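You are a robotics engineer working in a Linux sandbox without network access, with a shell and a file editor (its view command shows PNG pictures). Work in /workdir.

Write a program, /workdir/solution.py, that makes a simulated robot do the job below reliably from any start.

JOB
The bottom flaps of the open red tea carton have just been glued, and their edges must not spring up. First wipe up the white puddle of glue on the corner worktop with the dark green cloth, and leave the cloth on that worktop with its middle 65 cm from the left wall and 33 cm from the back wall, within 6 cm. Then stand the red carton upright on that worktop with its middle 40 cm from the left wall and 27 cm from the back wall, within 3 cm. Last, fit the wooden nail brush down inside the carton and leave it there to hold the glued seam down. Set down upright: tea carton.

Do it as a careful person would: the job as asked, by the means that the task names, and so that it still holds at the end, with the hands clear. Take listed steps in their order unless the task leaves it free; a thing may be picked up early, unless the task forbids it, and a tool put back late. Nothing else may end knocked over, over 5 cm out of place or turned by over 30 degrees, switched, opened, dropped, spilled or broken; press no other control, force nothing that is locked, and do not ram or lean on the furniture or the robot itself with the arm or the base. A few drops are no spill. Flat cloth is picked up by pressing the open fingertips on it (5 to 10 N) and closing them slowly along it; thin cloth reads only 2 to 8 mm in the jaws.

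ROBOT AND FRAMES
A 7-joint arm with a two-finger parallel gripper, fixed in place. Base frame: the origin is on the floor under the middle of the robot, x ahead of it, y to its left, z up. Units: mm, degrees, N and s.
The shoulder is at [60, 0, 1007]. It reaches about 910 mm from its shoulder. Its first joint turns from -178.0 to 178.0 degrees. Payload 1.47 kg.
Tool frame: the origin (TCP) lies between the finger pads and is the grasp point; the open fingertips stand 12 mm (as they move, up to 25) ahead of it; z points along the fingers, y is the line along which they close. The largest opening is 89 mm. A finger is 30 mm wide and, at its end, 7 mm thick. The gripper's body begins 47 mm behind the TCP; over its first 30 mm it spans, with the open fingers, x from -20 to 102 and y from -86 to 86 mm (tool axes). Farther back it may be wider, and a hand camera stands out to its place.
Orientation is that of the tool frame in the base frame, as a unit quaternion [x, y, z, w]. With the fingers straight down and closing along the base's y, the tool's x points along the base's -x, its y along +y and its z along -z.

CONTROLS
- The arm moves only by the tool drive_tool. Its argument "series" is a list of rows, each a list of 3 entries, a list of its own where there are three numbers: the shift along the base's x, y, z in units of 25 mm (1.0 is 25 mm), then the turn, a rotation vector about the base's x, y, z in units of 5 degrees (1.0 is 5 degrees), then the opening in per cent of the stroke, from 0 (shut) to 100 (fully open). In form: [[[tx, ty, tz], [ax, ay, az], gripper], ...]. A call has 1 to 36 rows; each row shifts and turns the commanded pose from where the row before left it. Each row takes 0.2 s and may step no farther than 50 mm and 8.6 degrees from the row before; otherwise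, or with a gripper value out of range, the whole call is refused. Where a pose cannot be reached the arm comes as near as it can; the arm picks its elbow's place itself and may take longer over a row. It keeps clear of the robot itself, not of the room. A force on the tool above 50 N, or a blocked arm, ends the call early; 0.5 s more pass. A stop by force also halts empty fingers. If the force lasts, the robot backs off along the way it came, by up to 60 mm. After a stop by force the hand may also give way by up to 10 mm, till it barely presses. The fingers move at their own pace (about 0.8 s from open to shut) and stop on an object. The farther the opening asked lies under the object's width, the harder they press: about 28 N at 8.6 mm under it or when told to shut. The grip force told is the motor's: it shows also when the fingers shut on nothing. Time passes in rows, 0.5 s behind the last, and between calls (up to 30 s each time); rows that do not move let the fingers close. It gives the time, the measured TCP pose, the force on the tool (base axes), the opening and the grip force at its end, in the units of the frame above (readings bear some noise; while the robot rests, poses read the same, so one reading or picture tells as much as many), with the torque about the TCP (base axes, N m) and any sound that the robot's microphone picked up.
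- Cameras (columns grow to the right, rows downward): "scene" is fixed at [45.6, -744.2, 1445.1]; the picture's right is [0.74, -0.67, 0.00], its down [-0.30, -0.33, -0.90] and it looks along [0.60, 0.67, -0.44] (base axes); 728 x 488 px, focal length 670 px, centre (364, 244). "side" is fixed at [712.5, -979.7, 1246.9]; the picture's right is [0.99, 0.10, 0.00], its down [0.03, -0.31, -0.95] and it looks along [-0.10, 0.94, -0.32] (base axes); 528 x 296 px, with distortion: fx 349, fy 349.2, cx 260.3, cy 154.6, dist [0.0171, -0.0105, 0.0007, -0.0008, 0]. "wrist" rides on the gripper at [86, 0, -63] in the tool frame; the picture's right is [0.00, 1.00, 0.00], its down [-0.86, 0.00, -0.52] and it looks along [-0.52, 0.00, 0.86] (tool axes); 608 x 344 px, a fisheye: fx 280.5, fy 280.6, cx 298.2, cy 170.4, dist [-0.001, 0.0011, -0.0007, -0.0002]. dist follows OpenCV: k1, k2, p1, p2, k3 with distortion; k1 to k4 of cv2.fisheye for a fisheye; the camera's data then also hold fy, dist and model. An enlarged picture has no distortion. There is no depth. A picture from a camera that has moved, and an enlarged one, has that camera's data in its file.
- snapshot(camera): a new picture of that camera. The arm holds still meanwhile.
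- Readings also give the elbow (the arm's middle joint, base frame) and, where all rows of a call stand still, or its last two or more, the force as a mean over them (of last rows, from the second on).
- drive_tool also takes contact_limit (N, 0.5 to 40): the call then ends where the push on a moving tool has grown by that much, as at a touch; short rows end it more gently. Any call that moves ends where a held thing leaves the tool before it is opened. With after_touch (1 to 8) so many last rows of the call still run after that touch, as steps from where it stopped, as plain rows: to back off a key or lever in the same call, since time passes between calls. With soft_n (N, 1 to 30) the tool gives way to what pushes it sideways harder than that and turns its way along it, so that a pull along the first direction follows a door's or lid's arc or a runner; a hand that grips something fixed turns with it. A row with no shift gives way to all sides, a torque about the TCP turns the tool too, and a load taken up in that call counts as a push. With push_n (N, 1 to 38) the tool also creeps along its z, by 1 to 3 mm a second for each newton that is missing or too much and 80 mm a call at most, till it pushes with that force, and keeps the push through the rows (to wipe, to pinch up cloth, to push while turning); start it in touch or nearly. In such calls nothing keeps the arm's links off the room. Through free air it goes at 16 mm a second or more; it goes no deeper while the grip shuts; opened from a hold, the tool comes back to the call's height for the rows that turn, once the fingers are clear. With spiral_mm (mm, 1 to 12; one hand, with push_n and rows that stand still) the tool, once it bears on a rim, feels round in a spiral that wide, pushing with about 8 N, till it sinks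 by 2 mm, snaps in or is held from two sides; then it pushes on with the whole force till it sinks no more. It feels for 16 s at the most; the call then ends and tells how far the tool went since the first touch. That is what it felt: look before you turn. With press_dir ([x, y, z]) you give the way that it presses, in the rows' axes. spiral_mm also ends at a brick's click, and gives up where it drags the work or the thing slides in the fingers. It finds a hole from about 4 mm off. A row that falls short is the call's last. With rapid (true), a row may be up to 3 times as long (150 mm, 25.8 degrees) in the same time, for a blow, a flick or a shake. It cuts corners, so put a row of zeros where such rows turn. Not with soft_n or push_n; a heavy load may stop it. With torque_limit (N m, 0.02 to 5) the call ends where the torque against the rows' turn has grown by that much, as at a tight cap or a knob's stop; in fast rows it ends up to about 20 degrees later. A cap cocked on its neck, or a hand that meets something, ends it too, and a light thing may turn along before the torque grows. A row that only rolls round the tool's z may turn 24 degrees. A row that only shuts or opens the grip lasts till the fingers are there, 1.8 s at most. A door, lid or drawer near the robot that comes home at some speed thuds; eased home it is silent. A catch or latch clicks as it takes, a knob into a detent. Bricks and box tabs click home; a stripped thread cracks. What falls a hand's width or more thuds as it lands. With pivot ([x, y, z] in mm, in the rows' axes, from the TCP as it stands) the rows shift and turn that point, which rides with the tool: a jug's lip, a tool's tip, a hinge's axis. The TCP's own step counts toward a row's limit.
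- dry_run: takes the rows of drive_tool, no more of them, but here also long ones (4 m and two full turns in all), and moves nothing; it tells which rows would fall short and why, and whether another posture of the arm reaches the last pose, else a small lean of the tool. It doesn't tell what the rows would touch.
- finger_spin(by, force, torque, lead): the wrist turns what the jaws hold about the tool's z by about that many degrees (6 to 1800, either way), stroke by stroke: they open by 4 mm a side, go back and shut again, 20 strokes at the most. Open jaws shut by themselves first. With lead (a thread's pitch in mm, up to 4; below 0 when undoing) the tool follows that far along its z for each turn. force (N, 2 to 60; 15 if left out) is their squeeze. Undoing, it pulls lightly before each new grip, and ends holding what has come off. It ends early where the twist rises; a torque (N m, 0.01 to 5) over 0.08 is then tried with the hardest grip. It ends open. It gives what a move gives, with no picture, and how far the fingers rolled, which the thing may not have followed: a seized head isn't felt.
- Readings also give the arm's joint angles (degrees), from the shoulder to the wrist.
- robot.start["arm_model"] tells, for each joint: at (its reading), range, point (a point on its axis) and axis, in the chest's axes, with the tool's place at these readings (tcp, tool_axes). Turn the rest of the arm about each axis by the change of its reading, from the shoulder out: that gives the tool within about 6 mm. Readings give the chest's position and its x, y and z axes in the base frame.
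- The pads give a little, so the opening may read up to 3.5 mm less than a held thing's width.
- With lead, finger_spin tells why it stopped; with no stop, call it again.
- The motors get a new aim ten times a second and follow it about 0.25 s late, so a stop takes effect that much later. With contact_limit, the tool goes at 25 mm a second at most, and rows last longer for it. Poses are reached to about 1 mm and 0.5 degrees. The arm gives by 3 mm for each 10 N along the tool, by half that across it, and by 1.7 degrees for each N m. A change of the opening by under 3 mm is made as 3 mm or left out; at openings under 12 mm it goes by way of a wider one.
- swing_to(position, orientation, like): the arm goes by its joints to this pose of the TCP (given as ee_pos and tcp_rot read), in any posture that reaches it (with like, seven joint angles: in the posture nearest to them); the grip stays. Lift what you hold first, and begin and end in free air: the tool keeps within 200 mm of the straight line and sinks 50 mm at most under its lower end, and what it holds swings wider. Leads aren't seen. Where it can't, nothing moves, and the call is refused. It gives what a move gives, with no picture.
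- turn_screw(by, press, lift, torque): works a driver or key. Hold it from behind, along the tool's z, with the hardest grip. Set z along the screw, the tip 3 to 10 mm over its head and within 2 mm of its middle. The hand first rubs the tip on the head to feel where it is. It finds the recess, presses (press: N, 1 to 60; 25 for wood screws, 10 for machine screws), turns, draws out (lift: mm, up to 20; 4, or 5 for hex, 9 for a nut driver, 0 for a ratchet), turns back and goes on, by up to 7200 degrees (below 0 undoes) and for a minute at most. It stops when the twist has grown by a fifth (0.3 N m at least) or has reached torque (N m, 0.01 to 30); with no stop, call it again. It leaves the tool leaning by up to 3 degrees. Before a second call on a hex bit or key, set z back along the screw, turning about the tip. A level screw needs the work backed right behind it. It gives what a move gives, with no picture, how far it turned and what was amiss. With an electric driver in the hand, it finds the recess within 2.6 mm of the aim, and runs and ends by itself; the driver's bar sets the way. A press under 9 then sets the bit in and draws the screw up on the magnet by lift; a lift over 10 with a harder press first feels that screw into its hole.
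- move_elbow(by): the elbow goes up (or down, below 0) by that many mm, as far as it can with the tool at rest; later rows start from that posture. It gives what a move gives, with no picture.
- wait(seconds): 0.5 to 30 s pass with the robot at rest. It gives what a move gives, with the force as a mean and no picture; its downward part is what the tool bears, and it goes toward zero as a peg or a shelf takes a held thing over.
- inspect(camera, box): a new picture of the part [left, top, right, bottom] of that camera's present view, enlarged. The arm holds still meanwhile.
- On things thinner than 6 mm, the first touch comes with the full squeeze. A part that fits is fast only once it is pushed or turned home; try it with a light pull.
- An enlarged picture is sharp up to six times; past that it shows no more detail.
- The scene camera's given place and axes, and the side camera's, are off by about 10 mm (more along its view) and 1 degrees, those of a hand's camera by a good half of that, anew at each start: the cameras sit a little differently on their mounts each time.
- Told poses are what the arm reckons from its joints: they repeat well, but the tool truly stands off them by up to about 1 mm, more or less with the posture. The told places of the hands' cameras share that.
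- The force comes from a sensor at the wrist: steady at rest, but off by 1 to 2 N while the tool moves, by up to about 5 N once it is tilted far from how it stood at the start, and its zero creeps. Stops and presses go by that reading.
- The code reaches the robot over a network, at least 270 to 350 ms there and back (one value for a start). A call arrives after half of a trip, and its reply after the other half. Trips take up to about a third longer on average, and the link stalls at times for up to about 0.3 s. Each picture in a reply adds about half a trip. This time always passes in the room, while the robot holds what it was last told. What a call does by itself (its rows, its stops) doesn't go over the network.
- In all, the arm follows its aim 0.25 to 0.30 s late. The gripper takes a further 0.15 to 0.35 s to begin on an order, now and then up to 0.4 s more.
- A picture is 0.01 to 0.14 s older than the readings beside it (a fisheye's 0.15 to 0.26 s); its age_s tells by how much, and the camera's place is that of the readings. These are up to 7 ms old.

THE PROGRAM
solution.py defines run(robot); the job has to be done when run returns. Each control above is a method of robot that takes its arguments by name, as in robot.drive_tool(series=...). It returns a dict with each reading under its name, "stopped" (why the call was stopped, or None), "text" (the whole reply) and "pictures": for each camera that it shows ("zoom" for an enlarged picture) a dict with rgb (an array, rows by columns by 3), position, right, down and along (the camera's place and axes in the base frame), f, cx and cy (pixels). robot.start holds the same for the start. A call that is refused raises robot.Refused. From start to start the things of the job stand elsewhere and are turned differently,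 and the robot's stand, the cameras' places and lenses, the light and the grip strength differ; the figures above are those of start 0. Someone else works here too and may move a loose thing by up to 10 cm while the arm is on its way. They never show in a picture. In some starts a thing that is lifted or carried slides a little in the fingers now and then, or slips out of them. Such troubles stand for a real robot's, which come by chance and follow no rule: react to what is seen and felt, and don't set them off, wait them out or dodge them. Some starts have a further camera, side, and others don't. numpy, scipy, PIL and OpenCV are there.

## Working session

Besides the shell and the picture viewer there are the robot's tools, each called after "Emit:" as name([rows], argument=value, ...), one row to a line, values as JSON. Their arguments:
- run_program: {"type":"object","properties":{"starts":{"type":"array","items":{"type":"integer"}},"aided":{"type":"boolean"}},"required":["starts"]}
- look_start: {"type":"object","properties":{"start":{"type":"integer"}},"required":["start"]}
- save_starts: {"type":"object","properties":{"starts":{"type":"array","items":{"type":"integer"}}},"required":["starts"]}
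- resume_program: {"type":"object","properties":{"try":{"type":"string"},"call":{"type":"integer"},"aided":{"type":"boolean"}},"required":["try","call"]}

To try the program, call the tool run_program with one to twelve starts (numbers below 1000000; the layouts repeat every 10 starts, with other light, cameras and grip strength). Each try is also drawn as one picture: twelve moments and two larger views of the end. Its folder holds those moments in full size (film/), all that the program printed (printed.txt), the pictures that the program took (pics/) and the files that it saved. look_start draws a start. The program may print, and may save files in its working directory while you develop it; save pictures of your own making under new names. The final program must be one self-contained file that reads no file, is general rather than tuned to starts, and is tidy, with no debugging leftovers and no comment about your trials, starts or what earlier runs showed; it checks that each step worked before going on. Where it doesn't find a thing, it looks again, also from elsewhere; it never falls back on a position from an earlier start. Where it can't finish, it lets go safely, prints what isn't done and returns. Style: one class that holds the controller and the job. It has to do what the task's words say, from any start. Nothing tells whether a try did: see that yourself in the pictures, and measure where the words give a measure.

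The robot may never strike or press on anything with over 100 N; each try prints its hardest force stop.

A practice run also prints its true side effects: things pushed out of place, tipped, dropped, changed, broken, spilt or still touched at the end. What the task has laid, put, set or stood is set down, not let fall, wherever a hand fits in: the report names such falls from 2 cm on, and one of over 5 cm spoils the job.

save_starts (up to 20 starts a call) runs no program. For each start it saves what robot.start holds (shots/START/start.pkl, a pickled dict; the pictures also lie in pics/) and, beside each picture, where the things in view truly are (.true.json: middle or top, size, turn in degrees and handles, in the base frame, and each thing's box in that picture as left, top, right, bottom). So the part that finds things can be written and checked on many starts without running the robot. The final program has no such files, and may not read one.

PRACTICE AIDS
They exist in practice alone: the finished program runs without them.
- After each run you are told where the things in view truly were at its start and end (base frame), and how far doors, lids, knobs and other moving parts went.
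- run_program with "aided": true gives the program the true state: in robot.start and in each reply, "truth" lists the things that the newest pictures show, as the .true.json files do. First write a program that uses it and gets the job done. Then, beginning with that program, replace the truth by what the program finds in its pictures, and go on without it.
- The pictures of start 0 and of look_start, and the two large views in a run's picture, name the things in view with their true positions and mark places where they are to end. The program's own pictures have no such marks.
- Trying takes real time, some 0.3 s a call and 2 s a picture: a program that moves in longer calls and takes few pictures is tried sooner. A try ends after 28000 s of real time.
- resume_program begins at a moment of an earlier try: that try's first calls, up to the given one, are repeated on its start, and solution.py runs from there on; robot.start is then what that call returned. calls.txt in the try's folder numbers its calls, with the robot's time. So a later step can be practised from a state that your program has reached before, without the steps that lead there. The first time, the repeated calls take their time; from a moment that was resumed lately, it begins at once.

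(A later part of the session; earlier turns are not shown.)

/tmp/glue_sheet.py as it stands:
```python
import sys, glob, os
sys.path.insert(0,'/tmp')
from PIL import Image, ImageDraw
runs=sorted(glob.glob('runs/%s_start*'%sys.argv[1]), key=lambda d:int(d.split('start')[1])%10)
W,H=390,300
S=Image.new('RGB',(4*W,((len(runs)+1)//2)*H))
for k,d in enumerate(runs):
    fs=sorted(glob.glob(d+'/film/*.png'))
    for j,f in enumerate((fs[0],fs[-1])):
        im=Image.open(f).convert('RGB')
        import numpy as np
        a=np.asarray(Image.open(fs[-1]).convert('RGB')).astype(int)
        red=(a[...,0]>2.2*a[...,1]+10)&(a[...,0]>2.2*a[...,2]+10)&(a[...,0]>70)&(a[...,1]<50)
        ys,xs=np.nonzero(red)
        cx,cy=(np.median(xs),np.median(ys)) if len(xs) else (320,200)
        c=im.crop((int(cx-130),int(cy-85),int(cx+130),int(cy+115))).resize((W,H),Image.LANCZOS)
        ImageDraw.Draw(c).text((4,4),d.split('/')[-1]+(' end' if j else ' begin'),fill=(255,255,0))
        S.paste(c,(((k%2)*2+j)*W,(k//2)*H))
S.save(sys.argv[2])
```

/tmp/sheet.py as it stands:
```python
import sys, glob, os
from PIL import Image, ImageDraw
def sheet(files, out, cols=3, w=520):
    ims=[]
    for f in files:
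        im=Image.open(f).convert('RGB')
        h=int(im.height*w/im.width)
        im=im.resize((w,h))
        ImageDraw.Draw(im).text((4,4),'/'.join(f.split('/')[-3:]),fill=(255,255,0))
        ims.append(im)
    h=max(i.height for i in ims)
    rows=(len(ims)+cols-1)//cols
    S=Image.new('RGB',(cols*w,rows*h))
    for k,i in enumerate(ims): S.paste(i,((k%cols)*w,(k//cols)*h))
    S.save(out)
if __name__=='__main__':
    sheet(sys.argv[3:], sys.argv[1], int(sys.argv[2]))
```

```bash
cd /workdir && python3 /tmp/glue_sheet.py 030 /tmp/glue030.png
for d in $(ls -d runs/030_*); do echo $d $(ls $d/pics | grep wrist.png | cut -c1-3 | tr '\n' ' '); done
python3 - <<'EOF'
import sys,glob
sys.path.insert(0,'/tmp')
from sheet import sheet
import numpy as np
fs=[]
for d in sorted(glob.glob('/workdir/runs/030_start*'), key=lambda d:int(d.split('start')[1])%10):
    p=sorted(glob.glob(d+'/pics/*_wrist.png'))
    n=[int(f.split('/')[-1][:3]) for f in p]
    i=max(range(1,len(n)),key=lambda i:(n[i]-n[i-1]) if n[i]<75 else 0)
    fs+= [p[i+1],p[-1]]
sheet(fs,'/tmp/gluecheck030.png',4,400)
goals={0:((635,-5),(575,-255)),1:((452.5,446),(587,227)),2:((452.5,375),(587,156)),3:((417.5,410),(552,191)),4:((346.5,481),(481,262)),5:((410,-417.5),(191,-552)),6:((346.5,481),(481,262)),7:((416.5,481),(551,262)),8:((416.5,481),(551,262)),9:((535,45),(475,-205))}
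ends={0:((634,-6),(574,-257)),1:((453,445),(592,228)),2:((450,374),(587,157)),3:((412,411),(553,191)),4:((343,483),(483,264)),5:((411,-418),(191,-555)),6:((346,478),(483,260)),7:((425,485),(556,259)),8:((415,483),(549,266)),9:((536,45),(477,-212))}
for k in goals: print(k,[round(float(np.hypot(*(np.array(a)-b))),1) for a,b in zip(goals[k],ends[k])])
EOF
```

```text
runs/030_start112359 000 004 006 009 011 014 016 019 021 024 027 031 058 060 063 065 072 085 087 091 105 113 116
runs/030_start123460 000 004 006 009 011 014 016 019 021 024 027 030 058 060 063 065 069 082 087 090 106 115 117
runs/030_start234571 000 004 006 009 011 014 016 019 021 024 027 031 058 060 063 065 071 084 087 090 108 116 118
runs/030_start345682 000 004 006 009 011 014 016 019 021 024 027 031 058 060 063 065 069 082 084 088 104 112 114
runs/030_start456793 000 003 006 009 011 014 016 019 021 024 027 031 058 060 063 065 072 085 087 091 107 115 117
runs/030_start567804 000 003 006 009 011 014 016 019 021 024 027 031 058 060 063 065 069 082 086 091 108 118 121
runs/030_start678915 000 003 006 009 011 014 016 019 021 024 027 030 058 060 063 065 070 074 076 080 093 095 101 117 128 130
runs/030_start789026 000 004 006 009 011 014 016 019 021 024 027 030 058 060 063 065 072 085 088 092 108 119 121
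runs/030_start890137 000 003 006 009 011 014 016 019 021 024 027 031 058 060 063 065 069 082 086 092 109 117 119
runs/030_start901248 000 004 006 009 011 014 016 019 021 024 027 031 058 060 063 065 069 082 086 091 109 117 119
0 [1.4, 2.2]
1 [1.1, 5.1]
2 [2.7, 1.0]
3 [5.6, 1.0]
4 [4.0, 2.8]
5 [1.1, 3.0]
6 [3.0, 2.8]
7 [9.4, 5.8]
8 [2.5, 4.5]
9 [1.0, 7.3]
```

View /tmp/glue030.png

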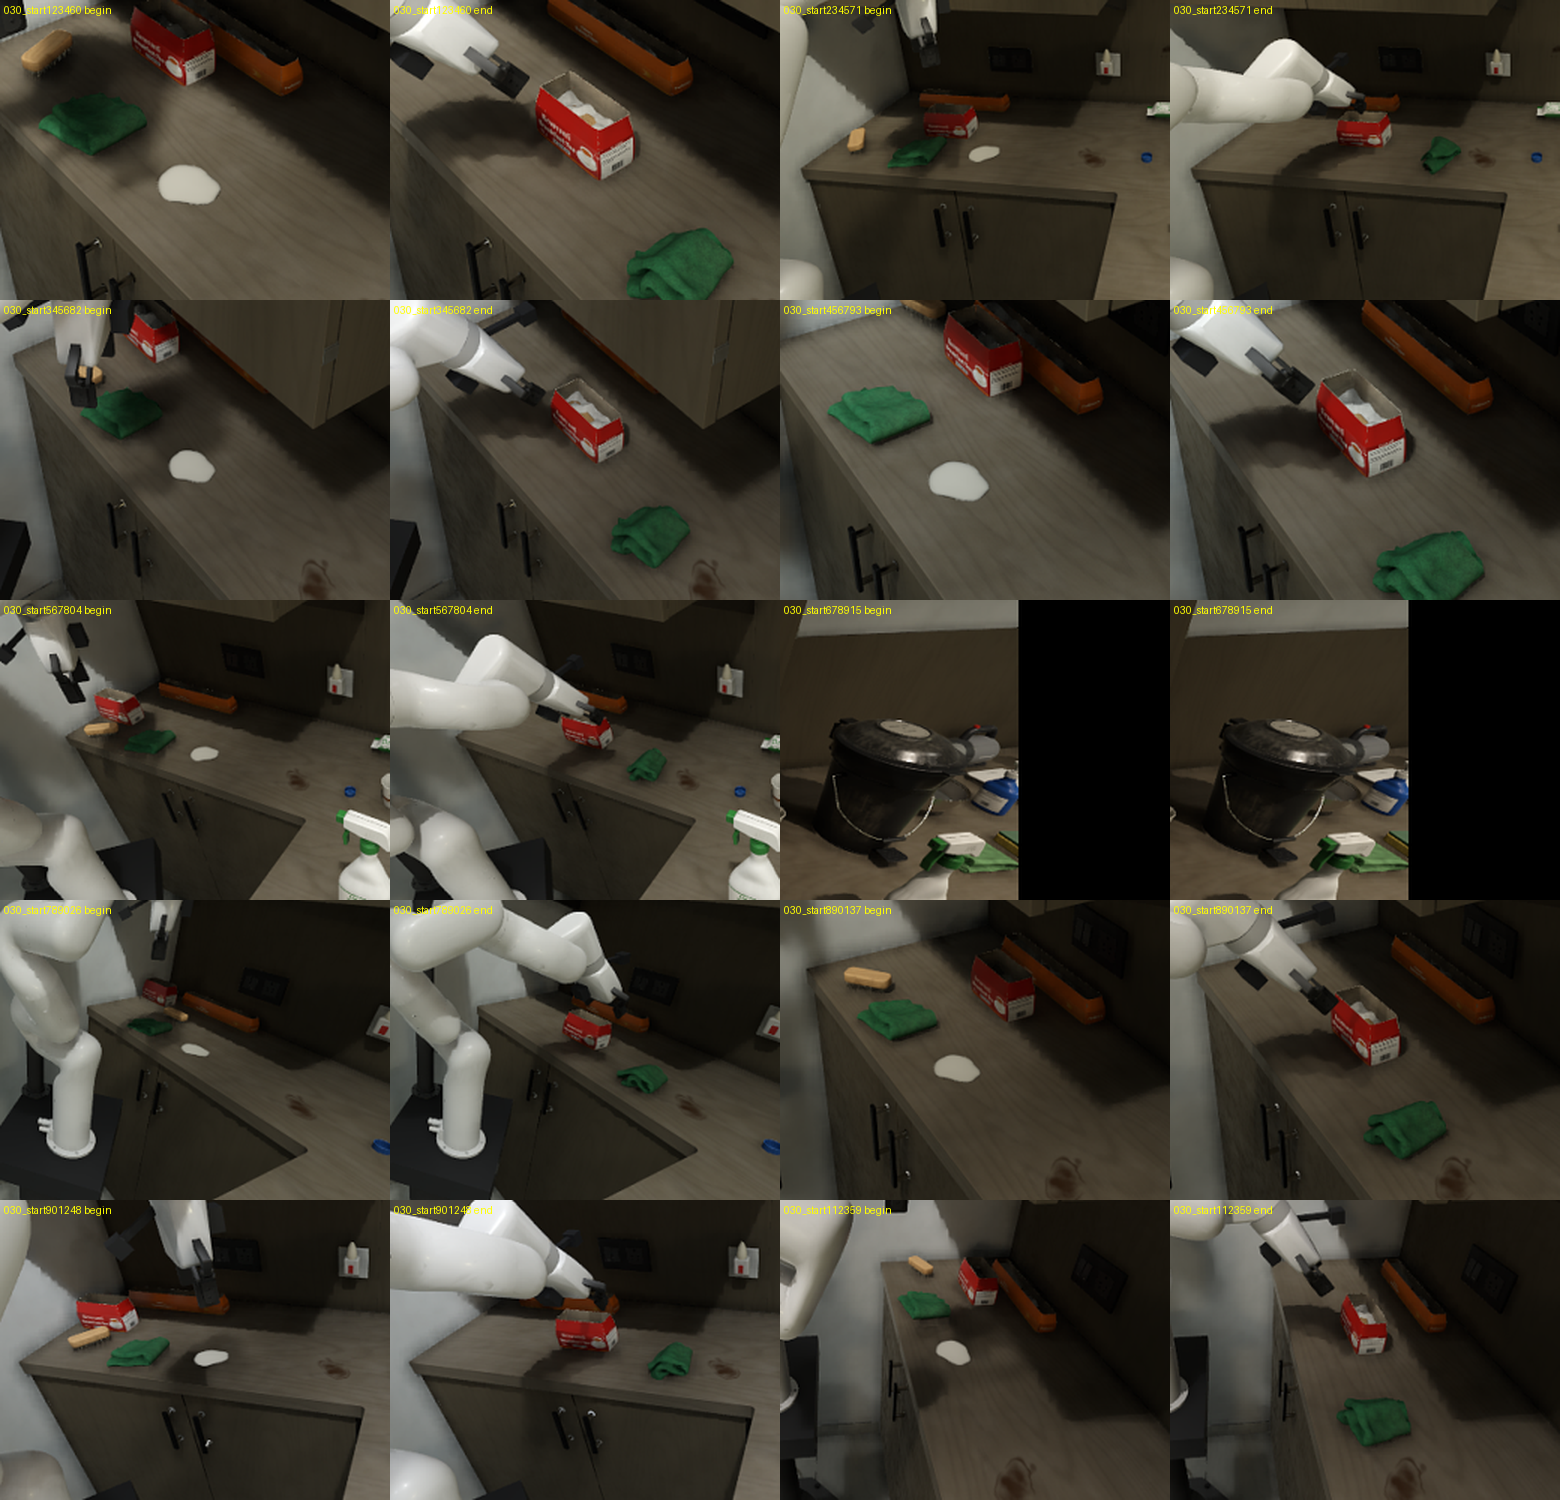

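View /tmp/gluecheck030.png

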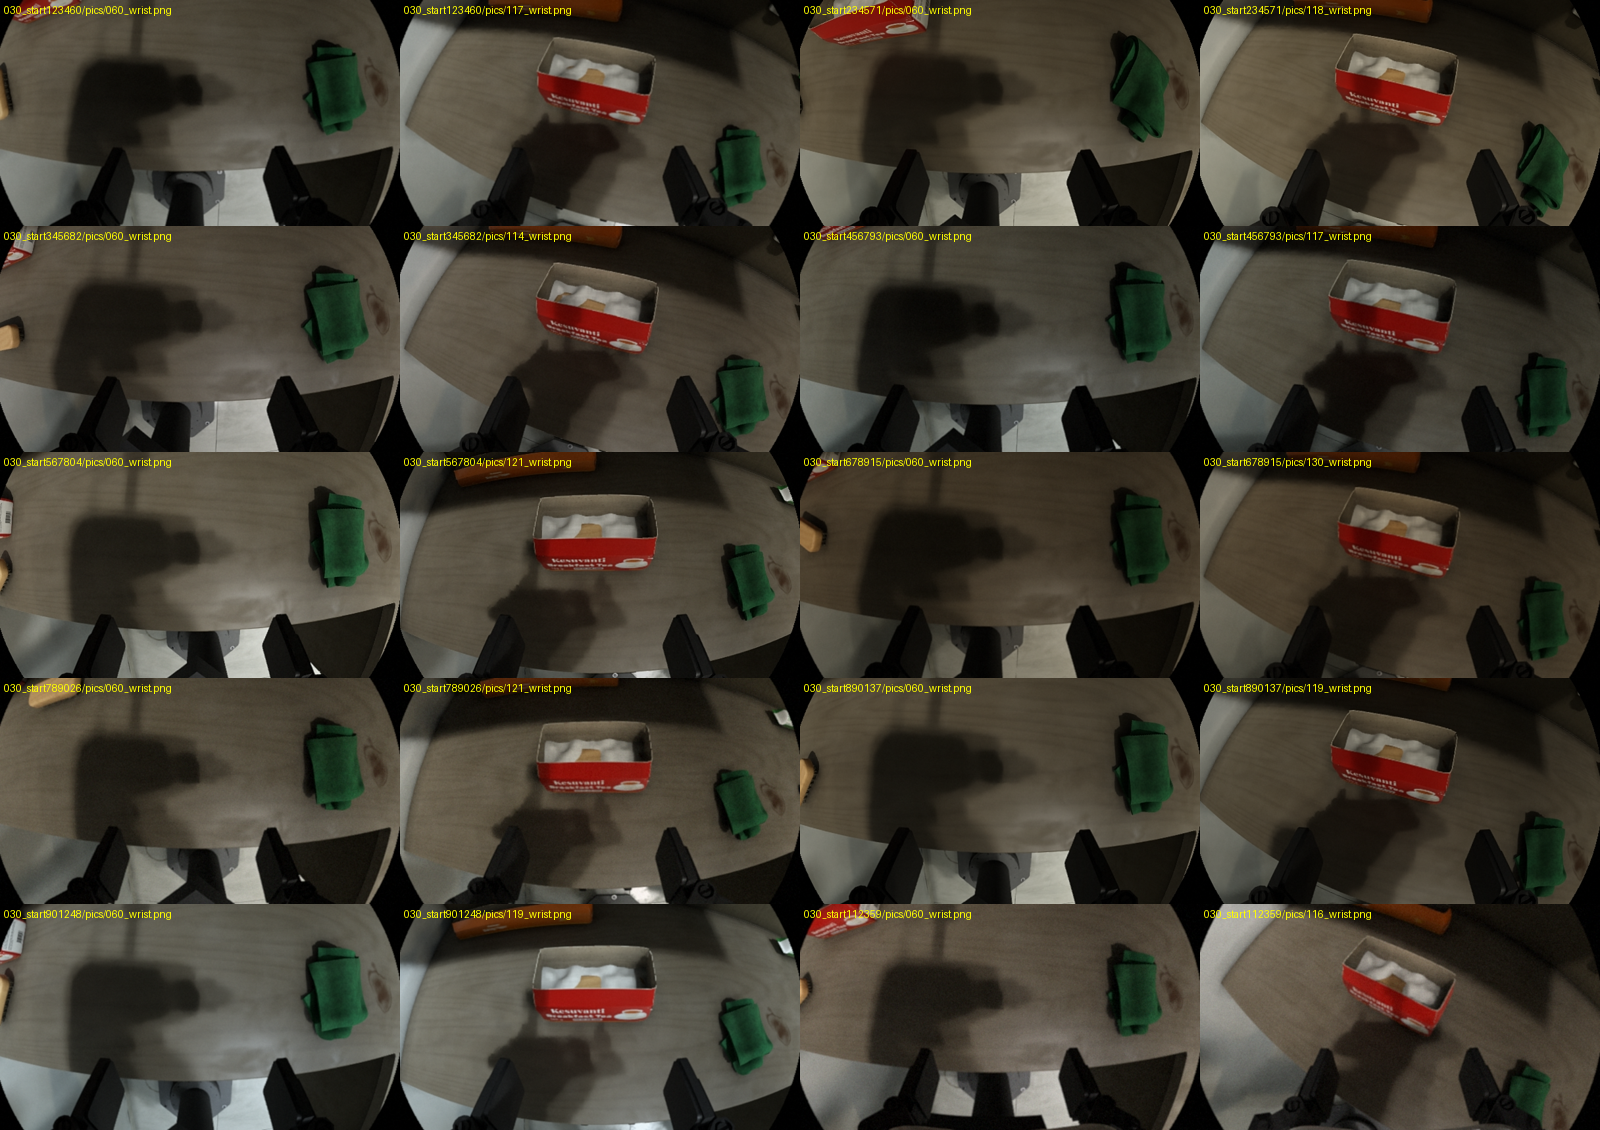

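```bash
cd /workdir && python3 /tmp/sheet.py /tmp/s678915.png 3 $(for n in 065 070 074 076 080 093; do echo runs/030_start678915/pics/${n}_wrist.png; done)
md5sum solution.py /tmp/final_029.py runs/030_start678915/solution.py; grep -nE "^(import|from|class|def) " solution.py; grep -nE "open\(|pickle|truth|\.json|imwrite|np\.save|np\.load|start [0-9]|TODO" solution.py; grep -n "print(" solution.py
```

```text
6972eb8d9f1f85af443ed0f5dd2eae01  solution.py
6972eb8d9f1f85af443ed0f5dd2eae01  /tmp/final_029.py
6972eb8d9f1f85af443ed0f5dd2eae01  runs/030_start678915/solution.py
7:import itertools
9:import cv2
10:import numpy as np
11:from scipy import ndimage
12:from scipy.optimize import least_squares, minimize
13:from scipy.spatial.transform import Rotation
63:class GlueJob:
1401:def run(robot):
1380:                print("The arm finds no free way back and stays where it is.")
1382:            print(f"The arm stays where it is: {trouble}.")
1396:            print(f"Stopped: {trouble}.")
1398:        print(f"Not done: {'; '.join(self.undone)}." if self.undone else "The job is done.")
```

View /tmp/s678915.png

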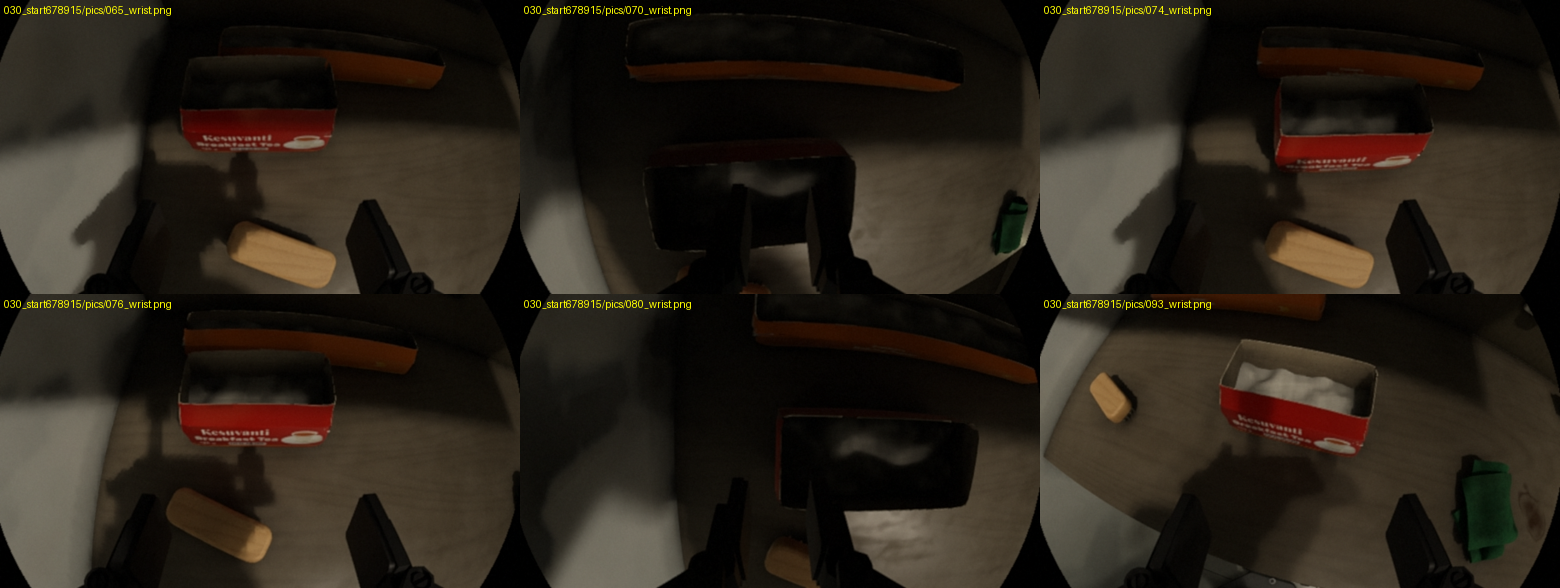

